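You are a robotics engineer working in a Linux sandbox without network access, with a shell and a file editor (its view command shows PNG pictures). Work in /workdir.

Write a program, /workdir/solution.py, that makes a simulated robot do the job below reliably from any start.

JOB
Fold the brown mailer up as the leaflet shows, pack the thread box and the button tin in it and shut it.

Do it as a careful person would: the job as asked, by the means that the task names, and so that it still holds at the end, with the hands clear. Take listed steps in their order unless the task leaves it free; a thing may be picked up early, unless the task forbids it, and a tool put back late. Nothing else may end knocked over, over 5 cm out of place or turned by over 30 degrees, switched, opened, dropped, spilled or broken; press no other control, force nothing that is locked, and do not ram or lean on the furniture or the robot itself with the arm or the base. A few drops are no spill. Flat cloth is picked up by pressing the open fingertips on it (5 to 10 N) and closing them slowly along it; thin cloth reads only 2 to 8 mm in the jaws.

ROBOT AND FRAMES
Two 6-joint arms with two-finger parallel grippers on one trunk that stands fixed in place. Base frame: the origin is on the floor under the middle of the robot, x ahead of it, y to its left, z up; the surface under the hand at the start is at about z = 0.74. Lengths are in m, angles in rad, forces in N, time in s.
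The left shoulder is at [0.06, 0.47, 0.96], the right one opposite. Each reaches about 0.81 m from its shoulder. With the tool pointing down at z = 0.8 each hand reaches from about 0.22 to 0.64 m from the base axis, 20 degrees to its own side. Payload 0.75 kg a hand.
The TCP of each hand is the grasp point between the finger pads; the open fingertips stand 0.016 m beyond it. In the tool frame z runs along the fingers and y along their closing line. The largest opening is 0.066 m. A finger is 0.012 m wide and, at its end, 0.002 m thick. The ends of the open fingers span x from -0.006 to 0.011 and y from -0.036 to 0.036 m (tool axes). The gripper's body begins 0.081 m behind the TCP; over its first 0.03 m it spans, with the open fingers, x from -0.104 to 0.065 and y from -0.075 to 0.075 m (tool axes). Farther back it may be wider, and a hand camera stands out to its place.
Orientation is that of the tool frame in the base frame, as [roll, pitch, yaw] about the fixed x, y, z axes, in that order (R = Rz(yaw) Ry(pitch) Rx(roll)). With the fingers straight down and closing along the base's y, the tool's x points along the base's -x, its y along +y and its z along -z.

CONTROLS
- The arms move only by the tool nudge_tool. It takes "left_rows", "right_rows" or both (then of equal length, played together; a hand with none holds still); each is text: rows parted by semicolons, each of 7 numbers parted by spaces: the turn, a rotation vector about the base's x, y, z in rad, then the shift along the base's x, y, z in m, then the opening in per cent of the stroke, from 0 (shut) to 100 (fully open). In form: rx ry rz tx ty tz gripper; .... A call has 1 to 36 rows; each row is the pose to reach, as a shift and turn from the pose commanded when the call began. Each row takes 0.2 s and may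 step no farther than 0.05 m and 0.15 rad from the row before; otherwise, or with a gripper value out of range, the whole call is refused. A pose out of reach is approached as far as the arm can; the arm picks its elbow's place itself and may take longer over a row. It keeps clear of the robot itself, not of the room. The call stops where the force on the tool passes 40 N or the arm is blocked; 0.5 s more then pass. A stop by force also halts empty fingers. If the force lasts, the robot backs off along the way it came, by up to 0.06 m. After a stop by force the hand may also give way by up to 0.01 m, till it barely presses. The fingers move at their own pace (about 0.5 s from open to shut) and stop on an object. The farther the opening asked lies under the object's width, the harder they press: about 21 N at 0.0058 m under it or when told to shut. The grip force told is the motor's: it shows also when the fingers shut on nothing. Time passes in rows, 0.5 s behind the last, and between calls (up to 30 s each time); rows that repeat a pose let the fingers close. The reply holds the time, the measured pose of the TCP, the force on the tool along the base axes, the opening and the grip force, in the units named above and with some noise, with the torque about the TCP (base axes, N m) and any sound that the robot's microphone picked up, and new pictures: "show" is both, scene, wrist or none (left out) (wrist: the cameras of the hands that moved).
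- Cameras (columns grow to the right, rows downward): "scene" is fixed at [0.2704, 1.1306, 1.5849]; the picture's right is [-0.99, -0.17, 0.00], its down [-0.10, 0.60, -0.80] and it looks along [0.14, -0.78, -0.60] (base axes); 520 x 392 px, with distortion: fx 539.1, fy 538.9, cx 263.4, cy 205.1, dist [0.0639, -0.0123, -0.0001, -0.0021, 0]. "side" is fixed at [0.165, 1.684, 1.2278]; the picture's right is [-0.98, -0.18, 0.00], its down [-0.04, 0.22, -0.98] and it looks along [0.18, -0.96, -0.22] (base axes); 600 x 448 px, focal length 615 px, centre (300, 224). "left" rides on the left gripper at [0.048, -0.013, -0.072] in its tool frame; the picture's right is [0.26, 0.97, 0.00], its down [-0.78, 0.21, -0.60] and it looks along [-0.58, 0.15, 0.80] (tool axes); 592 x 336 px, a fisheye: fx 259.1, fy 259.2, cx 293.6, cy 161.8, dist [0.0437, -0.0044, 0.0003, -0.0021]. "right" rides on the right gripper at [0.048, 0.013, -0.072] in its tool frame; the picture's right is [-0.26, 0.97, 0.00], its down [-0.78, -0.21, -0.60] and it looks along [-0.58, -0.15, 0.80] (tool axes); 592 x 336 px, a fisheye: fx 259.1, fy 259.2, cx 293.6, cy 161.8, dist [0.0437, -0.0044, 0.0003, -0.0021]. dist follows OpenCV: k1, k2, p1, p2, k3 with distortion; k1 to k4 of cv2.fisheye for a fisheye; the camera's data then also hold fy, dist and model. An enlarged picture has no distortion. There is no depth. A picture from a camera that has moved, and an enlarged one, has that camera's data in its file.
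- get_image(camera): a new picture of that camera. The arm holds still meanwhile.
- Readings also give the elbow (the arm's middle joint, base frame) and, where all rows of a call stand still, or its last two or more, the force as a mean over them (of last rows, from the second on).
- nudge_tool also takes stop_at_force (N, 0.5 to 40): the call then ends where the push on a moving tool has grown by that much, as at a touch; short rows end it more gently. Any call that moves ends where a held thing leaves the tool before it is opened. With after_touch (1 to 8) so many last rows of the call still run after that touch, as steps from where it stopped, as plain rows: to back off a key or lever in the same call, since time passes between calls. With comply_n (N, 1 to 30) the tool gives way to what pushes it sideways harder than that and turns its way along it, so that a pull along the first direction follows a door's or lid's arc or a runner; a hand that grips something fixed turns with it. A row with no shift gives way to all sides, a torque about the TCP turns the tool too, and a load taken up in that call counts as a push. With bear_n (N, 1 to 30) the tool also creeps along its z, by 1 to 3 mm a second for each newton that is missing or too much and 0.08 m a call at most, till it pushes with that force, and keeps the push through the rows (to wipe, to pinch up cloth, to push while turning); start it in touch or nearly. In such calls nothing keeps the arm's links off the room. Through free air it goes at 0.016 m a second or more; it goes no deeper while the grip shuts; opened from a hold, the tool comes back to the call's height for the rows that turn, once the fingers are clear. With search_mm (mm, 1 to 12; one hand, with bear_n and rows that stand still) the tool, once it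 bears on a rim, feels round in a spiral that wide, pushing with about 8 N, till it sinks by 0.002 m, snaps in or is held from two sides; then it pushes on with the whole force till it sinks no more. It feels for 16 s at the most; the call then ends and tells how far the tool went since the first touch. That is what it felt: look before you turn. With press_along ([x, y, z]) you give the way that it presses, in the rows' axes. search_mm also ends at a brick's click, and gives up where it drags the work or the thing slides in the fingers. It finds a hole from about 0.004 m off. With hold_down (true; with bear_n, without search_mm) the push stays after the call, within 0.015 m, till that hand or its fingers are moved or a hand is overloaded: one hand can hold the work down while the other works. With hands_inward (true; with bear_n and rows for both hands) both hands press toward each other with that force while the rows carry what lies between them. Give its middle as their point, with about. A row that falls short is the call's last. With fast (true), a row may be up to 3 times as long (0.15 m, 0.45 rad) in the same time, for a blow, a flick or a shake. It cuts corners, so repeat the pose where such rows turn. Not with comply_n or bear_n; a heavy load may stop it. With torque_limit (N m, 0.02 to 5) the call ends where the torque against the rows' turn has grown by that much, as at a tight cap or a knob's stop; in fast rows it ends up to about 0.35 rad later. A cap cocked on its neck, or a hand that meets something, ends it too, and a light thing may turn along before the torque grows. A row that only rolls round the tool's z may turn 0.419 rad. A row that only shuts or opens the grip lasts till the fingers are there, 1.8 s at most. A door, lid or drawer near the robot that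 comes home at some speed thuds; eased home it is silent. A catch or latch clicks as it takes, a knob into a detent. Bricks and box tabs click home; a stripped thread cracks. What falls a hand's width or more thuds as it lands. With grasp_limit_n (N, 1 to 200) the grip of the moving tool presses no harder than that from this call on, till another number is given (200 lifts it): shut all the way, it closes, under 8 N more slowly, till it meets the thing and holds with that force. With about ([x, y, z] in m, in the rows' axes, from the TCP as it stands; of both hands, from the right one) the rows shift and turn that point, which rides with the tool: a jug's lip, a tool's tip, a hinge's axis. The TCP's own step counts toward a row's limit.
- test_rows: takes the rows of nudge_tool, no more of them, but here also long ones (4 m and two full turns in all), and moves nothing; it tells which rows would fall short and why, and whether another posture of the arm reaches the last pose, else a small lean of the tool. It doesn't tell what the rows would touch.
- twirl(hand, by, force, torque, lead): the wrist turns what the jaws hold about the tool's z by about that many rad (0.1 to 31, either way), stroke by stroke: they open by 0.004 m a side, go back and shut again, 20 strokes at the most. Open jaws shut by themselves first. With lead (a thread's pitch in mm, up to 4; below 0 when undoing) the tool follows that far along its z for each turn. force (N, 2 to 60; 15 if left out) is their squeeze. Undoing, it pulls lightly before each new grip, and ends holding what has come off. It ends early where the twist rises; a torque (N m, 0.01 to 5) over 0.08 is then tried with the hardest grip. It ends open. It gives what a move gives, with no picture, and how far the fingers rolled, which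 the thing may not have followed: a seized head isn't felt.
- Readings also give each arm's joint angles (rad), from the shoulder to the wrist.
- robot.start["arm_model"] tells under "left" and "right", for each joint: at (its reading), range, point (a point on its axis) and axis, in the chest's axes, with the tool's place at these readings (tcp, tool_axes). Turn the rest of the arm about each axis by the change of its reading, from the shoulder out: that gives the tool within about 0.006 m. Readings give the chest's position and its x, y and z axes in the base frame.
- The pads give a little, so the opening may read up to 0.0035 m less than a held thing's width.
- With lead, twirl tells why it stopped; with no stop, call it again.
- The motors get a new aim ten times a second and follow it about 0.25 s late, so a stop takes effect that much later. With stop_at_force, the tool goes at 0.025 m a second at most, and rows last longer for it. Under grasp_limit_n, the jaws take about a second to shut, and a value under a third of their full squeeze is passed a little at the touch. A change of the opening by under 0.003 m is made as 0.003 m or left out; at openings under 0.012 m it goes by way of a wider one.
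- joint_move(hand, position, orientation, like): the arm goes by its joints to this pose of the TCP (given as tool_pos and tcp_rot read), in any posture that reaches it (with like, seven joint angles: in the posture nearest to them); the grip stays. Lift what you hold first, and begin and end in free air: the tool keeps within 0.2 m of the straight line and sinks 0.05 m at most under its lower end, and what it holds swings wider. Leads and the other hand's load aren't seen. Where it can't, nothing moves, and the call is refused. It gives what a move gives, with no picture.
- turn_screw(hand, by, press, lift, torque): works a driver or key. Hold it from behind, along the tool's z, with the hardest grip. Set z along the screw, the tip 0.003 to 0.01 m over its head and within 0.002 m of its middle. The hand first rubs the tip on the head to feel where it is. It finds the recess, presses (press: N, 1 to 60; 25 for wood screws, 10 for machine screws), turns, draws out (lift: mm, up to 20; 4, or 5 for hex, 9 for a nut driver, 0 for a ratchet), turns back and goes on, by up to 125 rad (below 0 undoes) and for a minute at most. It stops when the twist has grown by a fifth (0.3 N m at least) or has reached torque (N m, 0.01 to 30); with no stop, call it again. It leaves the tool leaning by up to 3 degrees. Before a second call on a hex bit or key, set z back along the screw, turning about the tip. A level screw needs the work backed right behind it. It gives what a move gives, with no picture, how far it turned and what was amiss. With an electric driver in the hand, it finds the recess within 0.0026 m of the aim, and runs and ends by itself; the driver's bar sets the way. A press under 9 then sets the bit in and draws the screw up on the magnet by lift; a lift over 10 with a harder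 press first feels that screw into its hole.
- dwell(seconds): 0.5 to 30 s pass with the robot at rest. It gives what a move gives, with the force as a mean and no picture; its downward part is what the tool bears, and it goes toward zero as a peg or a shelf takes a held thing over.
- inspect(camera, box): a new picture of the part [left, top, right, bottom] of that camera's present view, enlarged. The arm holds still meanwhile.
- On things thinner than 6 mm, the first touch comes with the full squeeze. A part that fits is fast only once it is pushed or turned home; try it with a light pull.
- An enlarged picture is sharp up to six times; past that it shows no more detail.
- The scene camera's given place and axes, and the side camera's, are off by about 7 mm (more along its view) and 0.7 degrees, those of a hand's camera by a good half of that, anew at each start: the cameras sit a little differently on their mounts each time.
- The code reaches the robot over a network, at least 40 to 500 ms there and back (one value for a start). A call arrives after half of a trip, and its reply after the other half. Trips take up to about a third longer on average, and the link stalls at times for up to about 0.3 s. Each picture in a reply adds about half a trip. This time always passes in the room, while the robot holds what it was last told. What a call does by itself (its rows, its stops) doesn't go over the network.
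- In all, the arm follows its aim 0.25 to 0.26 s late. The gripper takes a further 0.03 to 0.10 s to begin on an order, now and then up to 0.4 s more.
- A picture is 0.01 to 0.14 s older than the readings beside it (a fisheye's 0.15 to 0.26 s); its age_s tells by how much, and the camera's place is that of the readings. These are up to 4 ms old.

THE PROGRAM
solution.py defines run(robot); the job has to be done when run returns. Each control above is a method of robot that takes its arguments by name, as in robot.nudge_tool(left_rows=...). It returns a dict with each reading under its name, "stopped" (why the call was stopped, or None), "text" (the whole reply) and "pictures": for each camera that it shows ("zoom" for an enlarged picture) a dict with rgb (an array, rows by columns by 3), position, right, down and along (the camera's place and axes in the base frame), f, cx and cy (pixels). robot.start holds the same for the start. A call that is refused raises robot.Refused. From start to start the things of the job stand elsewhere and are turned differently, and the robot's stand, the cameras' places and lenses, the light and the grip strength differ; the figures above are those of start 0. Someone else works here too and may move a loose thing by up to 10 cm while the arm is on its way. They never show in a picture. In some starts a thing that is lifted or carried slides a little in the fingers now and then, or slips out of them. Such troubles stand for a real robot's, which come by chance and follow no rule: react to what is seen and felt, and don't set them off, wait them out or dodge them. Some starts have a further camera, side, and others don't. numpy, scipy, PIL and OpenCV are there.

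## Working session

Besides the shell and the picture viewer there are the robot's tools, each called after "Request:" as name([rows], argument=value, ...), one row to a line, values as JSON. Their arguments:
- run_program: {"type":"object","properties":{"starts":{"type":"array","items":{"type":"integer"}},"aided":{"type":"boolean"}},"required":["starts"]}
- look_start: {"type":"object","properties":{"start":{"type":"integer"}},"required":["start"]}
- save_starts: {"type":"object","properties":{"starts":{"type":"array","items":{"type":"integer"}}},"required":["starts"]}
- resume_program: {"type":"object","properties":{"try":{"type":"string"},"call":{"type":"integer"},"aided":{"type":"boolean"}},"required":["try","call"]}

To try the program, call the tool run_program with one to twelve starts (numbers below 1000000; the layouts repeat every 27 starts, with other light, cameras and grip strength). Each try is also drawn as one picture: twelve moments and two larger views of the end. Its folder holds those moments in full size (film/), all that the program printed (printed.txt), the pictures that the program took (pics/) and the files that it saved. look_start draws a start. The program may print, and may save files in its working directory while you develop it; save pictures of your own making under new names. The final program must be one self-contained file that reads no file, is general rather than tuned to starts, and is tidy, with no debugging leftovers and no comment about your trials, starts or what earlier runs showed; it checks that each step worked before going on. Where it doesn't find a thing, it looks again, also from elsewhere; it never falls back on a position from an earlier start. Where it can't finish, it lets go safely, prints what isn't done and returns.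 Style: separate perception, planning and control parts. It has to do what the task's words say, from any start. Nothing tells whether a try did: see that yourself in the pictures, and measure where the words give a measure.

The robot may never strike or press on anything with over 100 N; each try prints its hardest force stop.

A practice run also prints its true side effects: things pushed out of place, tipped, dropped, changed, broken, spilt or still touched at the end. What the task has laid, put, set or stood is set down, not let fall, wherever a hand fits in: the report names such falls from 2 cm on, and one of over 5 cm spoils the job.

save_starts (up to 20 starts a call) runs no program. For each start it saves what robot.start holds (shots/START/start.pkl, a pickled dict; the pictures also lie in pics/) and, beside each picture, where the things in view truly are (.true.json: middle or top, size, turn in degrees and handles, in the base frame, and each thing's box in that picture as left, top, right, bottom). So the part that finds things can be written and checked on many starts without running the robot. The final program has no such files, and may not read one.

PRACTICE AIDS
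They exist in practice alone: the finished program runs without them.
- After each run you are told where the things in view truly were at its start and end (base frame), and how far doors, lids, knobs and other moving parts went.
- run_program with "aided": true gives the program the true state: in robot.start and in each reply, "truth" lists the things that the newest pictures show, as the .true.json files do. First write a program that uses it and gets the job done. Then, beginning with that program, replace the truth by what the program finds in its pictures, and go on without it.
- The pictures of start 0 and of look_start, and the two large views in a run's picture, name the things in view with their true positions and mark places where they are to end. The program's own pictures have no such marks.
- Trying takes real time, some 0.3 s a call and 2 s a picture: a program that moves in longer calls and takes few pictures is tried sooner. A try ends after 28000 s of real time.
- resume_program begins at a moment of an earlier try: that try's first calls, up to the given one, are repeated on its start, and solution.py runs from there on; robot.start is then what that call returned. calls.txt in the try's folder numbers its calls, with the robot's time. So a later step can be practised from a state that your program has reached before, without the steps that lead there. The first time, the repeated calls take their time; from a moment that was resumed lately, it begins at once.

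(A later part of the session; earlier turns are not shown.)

```bash
cd /workdir && cat src/g_job.py
```

```text
# ---------------------------------------------------------------- the job

# `changed` names the creases and goods to look at after `act`, `place` numbers one of the
# work places, and `needs` holds the earlier steps that are checked again before another try.
Step = namedtuple("Step", "purpose act changed done place holder hold_kind needs", defaults=(None, None, None, ()))


def linked(*steps):
    """The steps, with the last one depending on the others."""
    return [*steps[:-1], steps[-1]._replace(needs=steps[:-1])]


class Job:
    """Decides what to do next from what it sees, and checks each step."""

    def __init__(self, robot):
        self.arms = Arms(robot)
        self.mailer = Mailer(None)
        self.skills = Skills(self.arms, self.mailer)
        self.goods = [Good("thread box", (80, 46, 18), "red", False), Good("button tin", (53, 53, 17), "blue", True)]
        self.places, self.table_edge = None, None
        self.holder, self.hold_kind = None, None

    # Looking

    def survey(self):
        """Find the blank, and calibrate arms and cameras on it."""
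        arms, mailer = self.arms, self.mailer
        for side, hand in arms.hands.items():
            found = find_mount(Picture(arms.robot.start["pictures"][side]), hand.mount)
            if found is not None:
                hand.seen_mount, hand.mount_weight = found
            hand.mount = hand.seen_mount
            arms.anchor(hand)
        arms.play({hand: hand.swing([hand.joints_for(rest_pose(hand))]) for hand in arms.hands.values()})
        for _ in range(3):
            before = arms.look_over_scene()
            pictures = [before] + [arms.look(hand) for hand in arms.hands.values()]
            mailer.frame = search_blank(pictures, (0.35, 0.1), 0.25, np.radians(np.arange(-60, 61, 4)))
            views = {hand: self.view_blank(hand) for hand in arms.hands.values()}
            if min(map(len, views.values())) >= 3 and not blank_has_moved(before, arms.look_over_scene(), mailer):
                mailer.frame = calibrate(views, mailer.frame)
                self.table_edge = find_table_edge([arms.look(hand) for hand in arms.hands.values()])
                self.places = work_places(self.table_edge, mailer.frame[2, 3])
                return
        raise Failure("the flat mailer is not to be seen")

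    def view_blank(self, hand):
        """A hand's views of the blank from several postures."""
        views, frame = [], self.mailer.frame
        for tip in survey_poses(hand, frame):
            with suppress(Failure):
                self.skills.travel(hand, tip)
            picture = self.arms.look(hand)
            yaws = rotvec(frame[:3, :3])[2] + np.radians(np.arange(-9, 10, 3))
            fit = fit_blank(picture, search_blank([picture], frame[:2, 3], 0.05, yaws))
            if fit is not None:
                views.append((hand.joints.copy(), *fit))
        self.skills.park(hand)
        return views

    def observe(self, *changed):
        """Measure the mailer's place, and the named creases and goods, with the free hands' cameras.
        While in doubt, look again from elsewhere."""
        if all(hand is self.holder or len(hand.load) for hand in self.arms.hands.values()):
            self.release()
        hands = [hand for hand in self.arms.hands.values() if hand is not self.holder and not len(hand.load)]
        pictures = []
        for enough, *tips in zip((GOOD_FIT, GOOD_FIT, LEAST_FIT), *(watch_poses(hand, self.mailer) for hand in hands)):
            for hand, tip in zip(hands, tips):
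                self.skills.travel(hand, tip, 66)
            pictures += [self.arms.look(hand).cut_off(self.table_edge) for hand in hands]
            if self.measure(pictures, changed, enough):
                break
        else:
            raise Failure("the mailer is not to be made out")
        for good in self.goods:
            if good.name in changed:
                self.note(good, pictures)

    def measure(self, pictures, changed, enough):
        seen, fit = track(pictures, self.mailer, changed)
        if fit > enough:
            self.mailer.frame, self.mailer.angles, self.mailer.fixed = seen.frame, seen.angles, seen.fixed
        return fit > enough

    def note(self, good, pictures):
        """Note where the pictures show a good; returns the share of its outline that they show."""
        frame, share = max((locate(picture, good, self.table_edge) for picture in pictures), key=lambda fit: fit[1])
        good.frame = frame if share > 0.3 else None
        return share

    def sees(self, good):
        return self.note(good, [self.arms.look(self.arms.right)]) > 0.6

    def find(self, good):
        """Look for a good where it was last seen or where the scene camera shows it, then all over the table."""
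        guesses = good.frame, locate(self.arms.look_over_scene(), good, self.table_edge)[0]
        for spot in [frame[:3, 3] for frame in guesses if frame is not None] + search_spots(self.mailer):
            for _ in range(2):
                self.skills.travel(self.arms.right, look_down_pose(self.arms.right, spot), 66)
                if self.sees(good) or self.is_packed(good):
                    return
                if good.frame is None:
                    break
                spot = good.frame[:3, 3]
        raise Failure(f"the {good.name} is not to be found")

    def place_in_mailer(self, good):
        return np.full(3, np.inf) if good.frame is None else apply(inverse(self.mailer.frame), good.frame[:3, 3]) / MM

    def is_packed(self, good):
        return (np.abs(self.place_in_mailer(good)[:2]) < (36, 66)).all()

    # Holding and placing the mailer

    def release(self):
        if self.holder is not None:
            hand, self.holder = self.holder, None
            self.skills.let_go(hand)

    def take_hold(self, hand, kind):
        self.release()
        getattr(self.skills, f"hold_{kind}")(hand)
        self.holder, self.hold_kind = hand, kind

    def hold(self, hand, kind, place=None):
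        """Take hold of the mailer, slide it to the place if one is given, and check it."""
        if (self.holder, self.hold_kind) != (hand, kind):
            self.free_hands()
            self.take_hold(hand, kind)
        if place is not None:
            self.skills.slide(hand, place)
        expected = self.mailer.frame
        self.observe()
        if not lies_at(self.mailer, expected, 0.014, 8):
            self.free_hands()

    def free_hands(self):
        if self.holder is not None:
            self.release()
            self.observe()

    def bring(self, place, hand):
        """Move the mailer to a place, with this hand if it can."""
        if self.mailer.angles["front"] < 60:
            self.free_hands()
            self.skills.drag(place)
            self.observe()
        else:
            hands = [hand for hand in (hand, self.arms.other(hand)) if not len(hand.load)]
            self.hold(*choose_slide(hands, self.mailer, place), place)

    def prepare(self, place, holder, kind, exactly=False):
        """Have the mailer lie at a place, held by that hand in that way."""
        if exactly and not lies_at(self.mailer, place, 0.008, 3):
            self.bring(place, holder or self.arms.left)
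        for _ in range(6):
            held = (self.holder, self.hold_kind) == (holder, kind)
            if not lies_at(self.mailer, place, 0.02, 8) or (kind == "front" and not held):
                self.bring(place, holder or self.arms.left)
            elif holder is None:
                return self.free_hands()
            elif not held:
                self.hold(holder, kind)
            else:
                return
        raise Failure("the mailer does not stay in its place")

    def withdraw(self):
        """Draw both hands back, the one that holds the mailer last."""
        hands, self.holder = sorted(self.arms.hands.values(), key=lambda hand: hand is self.holder), None
        for hand in hands:
            self.skills.withdraw(hand)

    def recover(self, changed):
        """After a try that went wrong, draw both hands back and see how things stand."""
        self.withdraw()
        try:
            self.observe(*changed, "front", "back")
        except Failure:
            self.observe(*changed, *CREASES)

    # Steps

    def lift_back(self):
        self.skills.slip_under_lid(self.arms.left)
        self.take_hold(self.arms.right, "floor")
        self.skills.lift_back(self.arms.left)

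    def raise_side(self, hand):
        if self.mailer.angles[f"{hand.side} wing"] > 3.5 and "back" in self.mailer.fixed:
            self.skills.lay_wing_back(hand)
        self.skills.raise_side(hand)

    def roll_side(self, hand):
        """Roll a side in till its tab clicks. It can only do so while the back wall stands upright."""
        arms, skills, other = self.arms, self.skills, self.arms.other(hand)
        if self.mailer.angles["back"] < 86:
            skills.nudge_back(hand)
            self.observe("back")
            if self.mailer.angles["back"] < 83:
                self.hold(other, "ear")
        clicks, panels = arms.clicks, [f"{hand.side} {panel}" for panel in ("outer", "top", "inner")]
        (skills.catch_side if self.mailer.is_rolled(hand.side) else skills.push_side_over)(hand)
        self.mailer.angles.update(zip(panels, (52, 45, 66)))  # where the side springs back to unless it holds
        clamp = [partial(skills.squeeze_side, hand), partial(skills.stroke_side, hand), partial(arms.wait, 2)]
        again = [partial(skills.loosen_side, hand), *clamp]
        by_ear = [self.release, partial(self.take_hold, other, "ear")]
        try:
            for move in clamp + ([] if self.holder and self.hold_kind == "ear" else by_ear) + 2 * again:
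                move()
                if arms.clicks > clicks:
                    skills.let_go(hand)
                    return skills.press_side(hand)
        finally:
            if arms.clicks == clicks:
                skills.loosen_side(hand, leave=True)

    def fetch(self, good):
        """Pick a good up; if the mailer stands too near it, the other hand takes that aside meanwhile."""
        hand = self.arms.right
        if max(grasp_ease(hand, self.mailer, grasp) for grasp in grasps_of(good)) < 0.08:
            self.hold(self.arms.left, "front", self.places[1])
        self.skills.travel(hand, shifted(choose_grasp(hand, good, self.mailer), 0.08 * UP), 66)
        if not self.sees(good):
            self.find(good)
        self.skills.pick_up(hand, good)
        if self.holder is not None:
            self.skills.travel(hand, shifted(hand.goal, [0, -0.1, 0.03]))
            self.skills.slide(self.holder, self.places[2])

    def pack(self, good):
        hand = self.arms.right
        if not len(hand.load):
            self.find(good)
            if self.is_packed(good):
                return
            self.fetch(good)
        self.observe()
        self.skills.put_in(hand, good)

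    def fold_wing(self, hand):
        self.skills.fold_wing(hand)
        self.release()  # only the other hand's camera sees this wing

    def shut_lid(self):
        self.skills.park(self.arms.right)
        self.skills.shut_lid(self.arms.left)

    def press_lid(self):
        hand = self.arms.left
        self.skills.travel(hand, shifted(on_lid(self.mailer, self.mailer.angles["lid"], 5)[0], 0.02 * UP), 66)
        self.skills.press_lid(hand)

    def steps(self):
        """The job in the leaflet's order."""
        left, right, skills, (box, tin) = self.arms.left, self.arms.right, self.skills, self.goods

        def stands(name, least):
            return self.mailer.angles[name] > least

        def fold(purpose, act, changed, least, *setting):
            return Step(purpose, act, changed, partial(stands, changed[0], least), *setting)

        def ears(hand, holder):
            return [fold(f"fold the {hand.side} {end} ear in", partial(skills.fold_ear, hand, end),
                         [f"{hand.side} {end} ear", "back"], 55, 1, holder, "front") for end in ("back", "front")]

        def side(hand, holder, place):
            outer = f"{hand.side} outer"
            return linked(fold(f"raise the {hand.side} side", partial(self.raise_side, hand), [outer],
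                               30, place, holder, "front"),
                          Step(f"roll the {hand.side} side in", partial(self.roll_side, hand), [outer],
                               lambda: outer in self.mailer.fixed, 2, holder, "front"))

        def pack(good):
            return Step(f"pack the {good.name}", partial(self.pack, good), [good.name], lambda: self.is_packed(good), 2)

        def flap(name, act, least, holder):  # the flaps of a lid that is half way down have gone in
            return Step(f"fold the {name} in", act, [name], lambda: stands(name, least) or stands("lid", 35),
                        2, holder, "side")

        *flaps, shut = linked(flap("left wing", partial(self.fold_wing, left), 82, right),
                              flap("tuck", partial(skills.fold_tuck, right), 45, left),
                              flap("right wing", partial(self.fold_wing, right), 82, left),
                              fold("shut the lid", self.shut_lid, ["lid", "tuck"], 66, 2))
        return [
            *linked(fold("prise the front wall up", partial(skills.prise_front, left), ["front"], 10, 0, right, "flat"),
                    fold("fold the front wall", partial(skills.fold_front, left), ["front"], 66, 0, right, "flat")),
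            *linked(fold("lift the back wall", self.lift_back, ["back", "left wing"], 28, 1, right, "front"),
                    fold("fold the back wall", partial(skills.fold_back, left), ["back", "lid"], 72, 1, right, "flat")),
            *ears(left, right),
            *ears(right, left),
            *side(right, left, 1),
            *side(left, right, 2),
            *linked(pack(box), Step(f"make room for the {tin.name}", partial(skills.push_left, right), [box.name],
                                    lambda: 33 < self.place_in_mailer(box)[1] < 66, 2)),
            pack(tin),
            *flaps,
            *linked(shut, Step("press the lid home", self.press_lid, ["lid", "tuck"],
                               lambda: stands("lid", 84) and stands("tuck", 74))),  # a flap left outside stands off
        ]

    def carry_out(self, step):
        """Try a step till it is seen to be done."""
        trouble = "it did not hold"
        for attempt in range(4):
            if step.done():
                return
            try:
                for earlier in step.needs if attempt else ():
                    self.carry_out(earlier)
                if step.place is not None:
                    self.prepare(self.places[step.place], step.holder, step.hold_kind, attempt > 0)
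                step.act()
                self.observe(*step.changed)
            except Failure as failure:
                trouble = failure
            else:
                if step.done():
                    return
            self.recover([name for each in (step, *step.needs) for name in each.changed])
        if not step.done():
            raise Failure(trouble)

    def clear_hands(self):
        """Set down what is carried, let go and get the hands clear."""
        self.withdraw()
        for hand in self.arms.hands.values():
            with suppress(Failure):
                if len(hand.load):
                    self.skills.put_back(hand)
                self.skills.park(hand)


def run(robot):
    job = Job(robot)
    steps = job.steps()
    try:
        job.survey()
        job.observe()
        while steps:
            job.carry_out(steps[0])
            steps.pop(0)
        print("The mailer is folded, packed and shut.")
    except Exception as trouble:  # whatever went wrong, the hands have to let go
        print(f"Stopped: {trouble}. Not done: {'; '.join(step.purpose for step in steps)}.")
    job.clear_hands()
```

```bash
cd /workdir && cat src/c_perception.py
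```

```text
# ---------------------------------------------------------------- perception

class Picture:
    """A camera picture with its lens; `frame` is the best known pose of the camera."""

    def __init__(self, data, frame=None):
        self.rgb = cv2.GaussianBlur(np.asarray(data["rgb"], np.float32), (0, 0), 0.6)
        self.told = pose(np.array([data["right"], data["down"], data["along"]], float).T, data["position"])
        self.told[:3, :3] = Rotation.from_matrix(self.told[:3, :3]).as_matrix()
        self.frame = self.told if frame is None else frame
        self.focal = np.array([data["f"], data.get("fy", data["f"])])
        self.centre = np.array([data["cx"], data["cy"]])
        self.model, self.dist = data.get("model"), data.get("dist")
        self.bright = self.rgb.max(2)
        self.shade = np.log(self.rgb.mean(2) + 20)
        self.warmth = self.rgb[..., 0] - self.rgb[..., 2]
        self.light = self.rgb[..., :2].min(2)
        overexposed = np.clip((self.light - 232) / 18, 0, 1)  # where card looks pale yellow or white
        # The tint is 0 on the bluish table, about 0.2 on white and 0.55 on card.
        self.tint = np.log((self.rgb[..., 0] + 5) / (self.rgb[..., 2] + 5)) * (1 + 1.5 * overexposed)
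        self.tint -= np.percentile(self.tint[self.bright >= min(70, self.bright.mean())], 15)
        self.card = np.clip((self.tint - 0.33) / 0.1, overexposed - 1, 1)
        self.hidden, self.off_table = np.zeros((2, *self.card.shape), np.uint8)

    def hide(self, parts):
        """Disregard the dark pixels on and around these convex parts of the robot."""
        near = np.zeros_like(self.hidden)
        for part in parts:
            pixels = self.project(part[(part - self.frame[:3, 3]) @ self.frame[:3, 2] > 0])
            if len(pixels):
                cv2.fillConvexPoly(near, cv2.convexHull(pixels.astype(np.int32)), 1)
        around = cv2.dilate(near, np.ones((25, 25))) & (self.card < 0.9)
        dark = self.bright < max(105, 0.55 * np.percentile(self.bright, 70))
        self.hidden |= cv2.dilate((near | around) & dark, np.ones((7, 7)))
        self.card *= 1 - self.hidden

    def cut_off(self, table_edge):
        """Trust no card colour this side of the table's edge: its rim and the floor may be brown as well."""
        corners = np.array([(0, -0.7, 0), (0, 0.9, 0), (-0.5, 0.9, 0), (-0.5, -0.7, 0)]) + (table_edge, 0, TABLE_Z)
        ring = np.linspace(corners, np.roll(corners, -1, 0), 60, axis=1).reshape(-1, 3)
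        cv2.fillPoly(self.off_table, [self.project(ring).astype(np.int32)], 1)
        self.card = np.where(self.off_table, np.minimum(self.card, 0), self.card)
        return self

    def lens(self, points):
        """Pixels of points given in the camera's axes."""
        d = self.dist
        if self.model == "fisheye":
            radius = np.maximum(np.linalg.norm(points[..., :2], axis=-1), 1e-9)
            angle = np.minimum(np.arctan2(radius, points[..., 2]), 1.5)
            a2 = angle ** 2
            bent = angle * (1 + a2 * (d[0] + a2 * (d[1] + a2 * (d[2] + a2 * d[3]))))
            xy = points[..., :2] * (bent / radius)[..., None]
        else:
            xy = np.clip(points[..., :2] / np.maximum(points[..., 2:], 1e-3), -1.5, 1.5)
            if d is not None:
                x, y, r2 = xy[..., 0], xy[..., 1], (xy ** 2).sum(-1)
                k = 1 + r2 * (d[0] + r2 * (d[1] + r2 * d[4]))
                xy = np.stack([x * k + 2 * d[2] * x * y + d[3] * (r2 + 2 * x * x),
                               y * k + d[2] * (r2 + 2 * y * y) + 2 * d[3] * x * y], -1)
        return xy * self.focal + self.centre

    def project(self, points):
        return self.lens(apply(inverse(self.frame), points))

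    def shows(self, pixels, border=3):
        height, width = self.bright.shape
        within = (pixels > border).all(-1) & (pixels < np.array([width, height]) - 1 - border).all(-1)
        if self.model == "fisheye":
            within &= np.linalg.norm(pixels - self.centre, axis=-1) < 0.485 * width
        return within


def sample(image, pixels):
    return map_coordinates(image, [pixels[..., 1], pixels[..., 0]], order=1, mode="nearest")


def image_normals(picture, view, points, tangents):
    """Pixels of points on an edge, seen through `view`, and the edge's normals there."""
    pixels = picture.lens(apply(view, points))
    along = unit(picture.lens(apply(view, points + 0.5 * MM * tangents)) - pixels)
    return pixels, np.stack([-along[:, 1], along[:, 0]], 1)


def peak_of(scores, steps):
    """Place and height of each row's highest score."""
    rows, k = np.arange(len(scores)), scores.argmax(1).clip(1, scores.shape[1] - 2)
    before, top, after = scores[rows, k - 1], scores[rows, k], scores[rows, k + 1]
    part = np.clip(0.5 * (before - after) / np.minimum(before - 2 * top + after, -1e-6), -1, 1)
    return steps[k] + part * (steps[1] - steps[0]), top * (before > 0) * (after > 0)


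MOUNT_SPREAD = np.array([0.005] * 3 + [0.004] * 3)


def find_mount(picture, mount):
    """The hand camera's place on the tool, from the open fingers in its picture.
    Returns the place and a square root of its information, or None."""
    points, tangents = finger_border()
    view = inverse(mount)
    pixels, normals = image_normals(picture, view, points, tangents)
    dark = np.minimum(picture.bright, 140)
    shifts = np.stack(np.meshgrid(*[np.arange(-36.0, 37)] * 2), -1).reshape(-1, 1, 2)
    target = pixels.copy()
    for finger in np.split(np.arange(len(points)), 2):
        at, out = pixels[finger] + shifts, 3 * normals[finger]
        target[finger] += shifts[(sample(dark, at + out) - sample(dark, at - out)).sum(1).argmax()]

    def seen(x):
        return picture.lens(apply(inverse(mount @ twist(x)), points))

    fit = least_squares(lambda x: np.r_[(seen(x) - target).ravel() / 4, x / MOUNT_SPREAD],
                        np.zeros(6), x_scale=MOUNT_SPREAD)
    for reach in (6, 3, 2):
        pixels, normals = image_normals(picture, inverse(mount @ twist(fit.x)), points, tangents)
        steps = np.arange(-reach, reach + 0.1, 0.25)
        line = pixels[:, None] + steps[:, None] * normals[:, None]
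        offset, height = peak_of(sample(picture.bright, line + normals[:, None])
                                 - sample(picture.bright, line - normals[:, None]), steps)
        good, target = height > 25, pixels + offset[:, None] * normals
        fit = least_squares(lambda x: np.r_[((seen(x) - target) * normals).sum(1)[good] / 1.2, x / MOUNT_SPREAD],
                            fit.x, x_scale=MOUNT_SPREAD, loss="soft_l1")
    if good.sum() < 55 or np.median(np.abs(fit.fun[:-6])) > 0.6:
        return None
    return mount @ twist(fit.x), np.linalg.cholesky(fit.jac.T @ fit.jac).T


BORDER, BORDER_NORMALS = blank_border()


def card_evidence(picture, points):
    pixels = picture.project(points)
    return sample(picture.card, pixels) * (sample(picture.bright, pixels) > 70) * picture.shows(pixels)


def search_blank(pictures, centre, reach, yaws):
    """Best place of the flat blank on the table near `centre`."""
    cell, half = 3 * MM, 0.29
    steps = np.arange(-reach - half, reach + half, cell)
    grid = np.stack([*np.meshgrid(centre[0] + steps, centre[1] + steps, indexing="ij"),
                     np.full((len(steps),) * 2, TABLE_Z + CARD)], -1)
    evidence = np.mean([card_evidence(p, grid) for p in pictures], axis=0).astype(np.float32)
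    size, best = int(2 * half / cell), (-1.0, None)
    for yaw in yaws:
        pattern = np.zeros((size, size), np.float32)
        for depth in (-14, -7, 7, 14):
            spots = (BORDER - depth * MM * BORDER_NORMALS) @ rot(UP * yaw).T
            np.add.at(pattern, tuple(np.round((spots[:, :2] + half) / cell).astype(int).T), np.sign(depth))
        scores = cv2.matchTemplate(evidence, pattern, cv2.TM_CCORR) / (4 * len(BORDER))
        i, j = np.unravel_index(scores.argmax(), scores.shape)
        if scores[i, j] > best[0]:
            best = scores[i, j], flat_pose(*grid[i, j, :2] + half, yaw, TABLE_Z + CARD / 2)
    return best[1]


def fit_blank(picture, mailer):
    """The camera's pose in the mailer's frame, from the flat blank's border.
    Returns the pose and its covariance (as a twist in the camera's axes), or None."""
    camera = inverse(mailer) @ picture.frame
    tangents = np.cross(BORDER_NORMALS, UP)
    for reach in (14, 9, 5, 3, 2):
        pixels, normals = image_normals(picture, inverse(camera), BORDER, tangents)
        outward = picture.lens(apply(inverse(camera), BORDER + MM * BORDER_NORMALS)) - pixels
        normals *= np.sign((outward * normals).sum(1))[:, None]
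        offset, good = find_edges(picture, pixels, normals, reach)
        good &= picture.shows(pixels)
        if good.sum() < 50:
            return None
        target = pixels + offset[:, None] * normals

        def misses(x):
            seen = picture.lens(apply(inverse(camera @ twist(x)), BORDER[good]))
            return ((seen - target[good]) * normals[good]).sum(1)

        fit = least_squares(misses, np.zeros(6), loss="cauchy", f_scale=max(0.5, reach / 6),
                            x_scale=[0.1] * 3 + [0.02] * 3)
        camera = camera @ twist(fit.x)
    if np.median(np.abs(fit.fun)) > 0.6:
        return None
    return camera, np.linalg.inv(fit.jac.T @ fit.jac + 1e-3 * np.eye(6))


def calibrate(views, blank):
    """Fit the arms' joint offsets, the cameras' mounts and the place of the blank to each hand's views,
    which are tuples of joint angles, the camera's pose and its covariance. Returns the place."""
    slack = np.diag(np.square([0.003] * 3 + [0.0008] * 3))
    weights = {hand: [np.linalg.cholesky(np.linalg.inv(view[2] + slack)).T for view in views[hand]] for hand in views}

    def place(x):
        return blank @ flat_pose(*x[24:])

    def misses(x):
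        out = [x[24:] / [0.2, 0.2, 0.2, 0.003]]
        for hand, arm in zip(views, x[:24].reshape(2, 12)):
            out += [arm[:6] / [0.012, 0.012, 0.012, 0.04, 0.04, 0.04], hand.mount_weight @ arm[6:]]
            for (joints, camera, _), weight in zip(views[hand], weights[hand]):
                tool = hand.kinematics.forward(joints + arm[:6])
                miss = inverse(place(x) @ camera) @ tool @ hand.seen_mount @ twist(arm[6:])
                out.append(weight @ np.r_[rotvec(miss[:3, :3]), miss[:3, 3]])
        return np.concatenate(out)

    fit = least_squares(misses, np.zeros(28), loss="soft_l1", f_scale=2.0, x_scale=0.01)
    for hand, arm in zip(views, fit.x[:24].reshape(2, 12)):
        hand.offsets, hand.mount = arm[:6], hand.seen_mount @ twist(arm[6:])
    return place(fit.x)


def find_table_edge(pictures):
    """The x from which the table's own colour shows, beyond its rim."""
    xs = np.arange(0.1, 0.42, 0.002)
    grid = np.stack(np.meshgrid(xs, np.arange(-0.4, 0.55, 0.01), TABLE_Z, indexing="ij"), -1)[:, :, 0]
    counts = np.zeros(len(xs))
    for picture in pictures:
        pixels = picture.project(grid)
        tint, bright, hidden = (sample(image, pixels) for image in (picture.tint, picture.bright, picture.hidden))
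        counts += (picture.shows(pixels) & (np.abs(tint) < 0.15) & (bright > 70) & (hidden == 0)).sum(1)
    return xs[np.cumsum(counts - 0.3 * np.percentile(counts, 80)).argmin()] + 0.005


def blank_has_moved(before, after, mailer):
    """Whether two pictures of one fixed camera show the blank's border in different places."""
    points = apply(mailer.frame, np.vstack([BORDER + depth * MM * BORDER_NORMALS for depth in range(-30, 31, 3)]))
    return np.mean(card_evidence(before, points) * card_evidence(after, points) < -0.5) > 0.015


GOOD_FIT, LEAST_FIT = 0.72, 0.55  # the share of a silhouette that the pictures should and must bear out
FACES = RIM + np.array([-0.5, 0.5])[:, None, None] * CARD * UP  # the panels' rims on both faces of the card


def silhouette(picture, mailer):
    """The pixels of the panels' rims on both faces, and the mask of what the mailer covers."""
    pixels = picture.project(mailer.points(FACES, RIM_PANEL))
    mask = np.zeros(picture.card.shape, np.uint8)
    for face in np.round(16 * pixels).astype(np.int32):
        for ring in np.split(face, np.flatnonzero(np.diff(RIM_PANEL)) + 1):
            cv2.fillPoly(mask, [ring], 1, shift=4)
    return pixels, mask


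def overlap(pictures, mailer):
    """How many more pixels of card than of table the mailer would cover."""
    return sum(cv2.mean(picture.card, mask)[0] * cv2.countNonZero(mask)
               for picture in pictures for mask in silhouette(picture, mailer)[1:])


def match_overlap(pictures, mailer, changed, reach):
    """A coarse fit of the mailer's place, within `reach` mm, and of the changed creases."""
    axes = np.eye(3 + len(CREASES))
    creases = axes[[3 + CREASES.index(name) for name in changed]]

    def best(changes):
        return max(changes, key=lambda change: overlap(pictures, mailer.varied(change)) - 2 * np.abs(change).sum())

    shifts = np.arange(-(reach // 35), reach // 35 + 1) * 35
    change = best([x * axes[0] + y * axes[1] for x in shifts for y in shifts])
    for step in (16, 8, 4, 2):
        for name, axis in zip(changed, creases) if step > 4 else ():
            others = change * (1 - axis)
            change = best([others] + [others + (angle - mailer.angles[name]) * axis for angle in range(0, 111, 10)])
        for _ in range(2):
            for axis in (axes[0], axes[1], axes[2] / 2, *creases):
                change = best([change, change - step * axis, change + step * axis])
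    return mailer.varied(change)


def outer_edges(picture, mailer):
    """Where the mailer's silhouette is expected: points of the flat blank, their panels, pixels and outward normals."""
    pixels, mask = silhouette(picture, mailer)
    along = picture.project(mailer.points(FACES + 0.5 * MM * np.cross(RIM_NORMALS, UP), RIM_PANEL)) - pixels
    normals = unit(along[0, :, ::-1] * [-1, 1] + 1e-9)
    ahead, behind = (sample(mask, pixels.mean(0) + gap * normals) for gap in (4, -4))
    normals *= np.where(ahead < behind, 1, -1)[:, None]
    outer = (pixels * normals).sum(-1).argmax(0), np.arange(len(RIM))
    pixels = pixels[outer]
    free = picture.shows(pixels, 6) & (sample(picture.hidden | picture.off_table, pixels) == 0)
    free &= np.linalg.norm(along[0], axis=1) > 0.15
    free &= np.all([sample(mask, pixels + gap * normals) == 0 for gap in (2, 4)], axis=0)
    free &= sample(mask, pixels - 2 * normals) > 0
    return FACES[outer][free], RIM_PANEL[free], pixels[free], normals[free]


def find_edges(picture, pixels, normals, reach):
    """How far along each normal card gives way to what lies behind it, and whether it does."""
    steps = np.arange(-reach, reach + 0.1, 0.5)
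    line, n = pixels[:, None] + steps[:, None] * normals[:, None], normals[:, None]

    def drop(image):
        return sample(image, line - n) - sample(image, line + n)

    inside, outside = sample(picture.tint, line - 2.5 * n), sample(picture.tint, line + 2.5 * n)
    brown = (inside > 0.33) & (outside < np.minimum(inside - 0.15, 0.35))
    glaring = (sample(picture.light, line - 2.5 * n) > 212) & (inside > 0.1) & (outside < 0.22)
    strength = np.where(brown, drop(picture.warmth), 0.5 * drop(picture.light) * glaring)
    offset, height = peak_of(strength * (sample(picture.hidden, line) == 0), steps)
    return offset, height > 7


def match_edges(pictures, mailer, changed):
    """A fine fit of the mailer to the card's edges in the pictures; each camera may be a little off its pose.
    Returns the mailer and the share of its silhouette that the pictures bear out."""
    creases = [20 if name in changed else 0.2 if name in mailer.fixed else 3 if abs(mailer.angles[name]) > 2 else 0.5
               for name in CREASES]
    spread = np.r_[30, 30, 10, creases, np.tile([0.002] * 3 + [0.0006] * 3, len(pictures))]
    size, cameras = 3 + len(CREASES), [picture.frame for picture in pictures]

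    def posed(x):
        for picture, camera, slack in zip(pictures, cameras, (x * spread)[size:].reshape(-1, 6)):
            picture.frame = camera @ twist(slack)
        return mailer.varied((x * spread)[:size])

    def misses(x):
        now = posed(x)
        return np.concatenate([((picture.project(now.points(flat, panels)) - target) * normals).sum(1) / 1.2
                               for picture, (flat, panels, target, normals) in zip(pictures, matches)])

    x = np.zeros(len(spread))
    for reach in (10, 7, 4, 3, 2):
        now, matches, shown = posed(x), [], 0
        for picture in pictures:
            flat, panels, pixels, normals = outer_edges(picture, now)
            offset, found = find_edges(picture, pixels, normals, reach)
            matches.append((flat[found], panels[found], (pixels + offset[:, None] * normals)[found], normals[found]))
            shown += len(found)
        miss = misses(x)
        slopes = np.array([misses(x + 0.001 * axis) - miss for axis in np.eye(len(x))]).T / 0.001
        step = np.zeros(len(x))
        for _ in range(6):
            weighted = slopes.T / (1 + ((miss + slopes @ step) / max(0.7, reach / 4)) ** 2)
            step = -np.linalg.solve(weighted @ slopes + np.eye(len(x)), weighted @ miss + x)
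        x += step
    borne_out = (np.abs(misses(x)) < 1.2).sum() / max(shown, 60)
    return posed(x * (np.arange(len(x)) < size)), borne_out


def flap_support(pictures, mailer, name, angle):
    """With a flap at that angle, how many more points of its rim are borne out by an edge in the pictures than not."""
    mailer = Mailer(mailer.frame, {**mailer.angles, name: angle})
    rim = RIM_CUT & (RIM_PANEL == list(PANELS).index(name))
    tangents = np.cross(RIM_NORMALS[rim], UP)
    points, ahead = (mailer.points(RIM[rim] + step * tangents, RIM_PANEL[rim]) for step in (0, MM))
    support = 0.0
    for picture in pictures:
        pixels, normals = image_normals(picture, inverse(picture.frame), points, (ahead - points) / MM)
        seen = picture.shows(pixels, 5) & (sample(picture.hidden, pixels) == 0)
        seen &= ~mailer.covers(points, picture.frame[:3, 3])
        line = pixels[seen, None] + np.arange(-3, 4)[:, None] * normals[seen, None]
        contrast = np.ptp(sample(picture.shade, line), axis=1) * (sample(picture.card, line).max(1) > 0)
        support += np.clip((contrast - 0.11) / 0.05, -1, 1).sum()
    return support


def check_flap(pictures, mailer, name):
    """A flap's angle from its own edges, which also show inside the silhouette, and how sure that is."""
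    support = partial(flap_support, pictures, mailer, name)
    angle = max(range(-30, 121, 3), key=support)
    if support(angle) < support(mailer.angles[name]) + 8:
        angle = mailer.angles[name]
    return angle, LEAST_FIT + max(support(angle), 1) / 70


def seek(pictures, mailer, changed):
    """A fit of the mailer, sought ever farther from what is expected, and how well the pictures bear it out."""
    changed = [name for name in CREASES if name in set(changed) - mailer.fixed]
    best = match_edges(pictures, mailer, changed)
    for reach in (0, 140):
        other = match_edges(pictures, match_overlap(pictures, mailer, changed, reach), changed)
        best = other if other[1] > best[1] + 0.02 else best
        if best[1] > GOOD_FIT:
            break
    mailer, fit = best
    for name in set(changed) & set(FLAPS) if mailer.angles["lid"] < 60 else ():
        mailer.angles[name], sure = check_flap(pictures, mailer, name)
        fit = min(fit, sure)
    return mailer, fit


def track(pictures, mailer, changed):
    """The mailer as the pictures show it, and how well. A side that
    has been rolled in holds, unless they fit it clearly better sprung back."""
    best = seek(pictures, mailer, changed)
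    for side in SIDES:
        if f"{side} outer" in set(changed) - mailer.fixed and mailer.is_rolled(side):
            held = seek(pictures, mailer.locked(side), changed)
            best = held if held[1] > best[1] - 0.1 else best
    return best


GOODS_Z = TABLE_Z + 0.003  # goods stand on the tray or on the mailer's floor
TABLE_SPOTS = np.array([(x, y, GOODS_Z) for x in np.arange(0.12, 0.68, 0.01) for y in np.arange(-0.55, 0.45, 0.01)])


def colour_patches(picture, colour):
    """For each red or blue patch, pixels along its convex border where the robot does not hide it."""
    red, green, blue = np.log(picture.rgb + 10).transpose(2, 0, 1)
    strength = {"red": (red - green - 0.8 * abs(green - blue)) / 4,
                "blue": blue - green - 0.5 * abs(green - red)}[colour]
    strength = cv2.GaussianBlur(strength - np.median(strength[picture.card < 0]), (0, 0), 0.8) * (picture.hidden == 0)
    for least in (0.06, 0.12):  # glare makes a lid pale
        mask = cv2.morphologyEx((strength > least).astype(np.uint8), cv2.MORPH_CLOSE, np.ones((3, 3)))
        for contour in cv2.findContours(mask, cv2.RETR_EXTERNAL, cv2.CHAIN_APPROX_SIMPLE)[0]:
            hull = cv2.convexHull(contour)[:, 0]
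            if cv2.contourArea(hull) > 150:
                drawn = cv2.polylines(np.zeros_like(mask), [hull], True, 1)
                border = np.argwhere(drawn > cv2.dilate(picture.hidden, np.ones((3, 3))))[::3, ::-1].astype(float)
                yield hull.mean(0), border[picture.shows(border)]


def locate(picture, good, table_edge):
    """Where a good lies flat on the table, and the share of its outline that is seen there."""
    def outline(place):
        return cv2.convexHull(picture.project(apply(flat_pose(*place, GOODS_Z), good.rims)).astype(np.float32))

    def misses(place, border):
        hull = outline(place)
        return np.array([cv2.pointPolygonTest(hull, tuple(pixel), True) for pixel in border])

    best, pixels = (None, 0.0), picture.project(TABLE_SPOTS)
    for middle, border in colour_patches(picture, good.colour):
        gaps = np.linalg.norm(pixels - middle, axis=1)
        x, y, _ = TABLE_SPOTS[gaps.argmin()]
        if gaps.min() > 15 or len(border) < 10 or x < table_edge:
            continue
        for yaw in np.radians([1] if good.round else [1, 46, 91, 136]):
            place = (x, y, yaw)
            for scale in (5, 1):
                place = least_squares(misses, place, args=(border,), loss="cauchy", f_scale=scale, diff_step=1e-3,
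                                      x_scale=(0.01, 0.01, 0.3), max_nfev=25).x
            share = 3.3 * (np.abs(misses(place, border)) < 2.5).sum() / cv2.arcLength(outline(place), True)
            best = max(best, (flat_pose(*place, GOODS_Z), share), key=lambda fit: fit[1])
    return best
```

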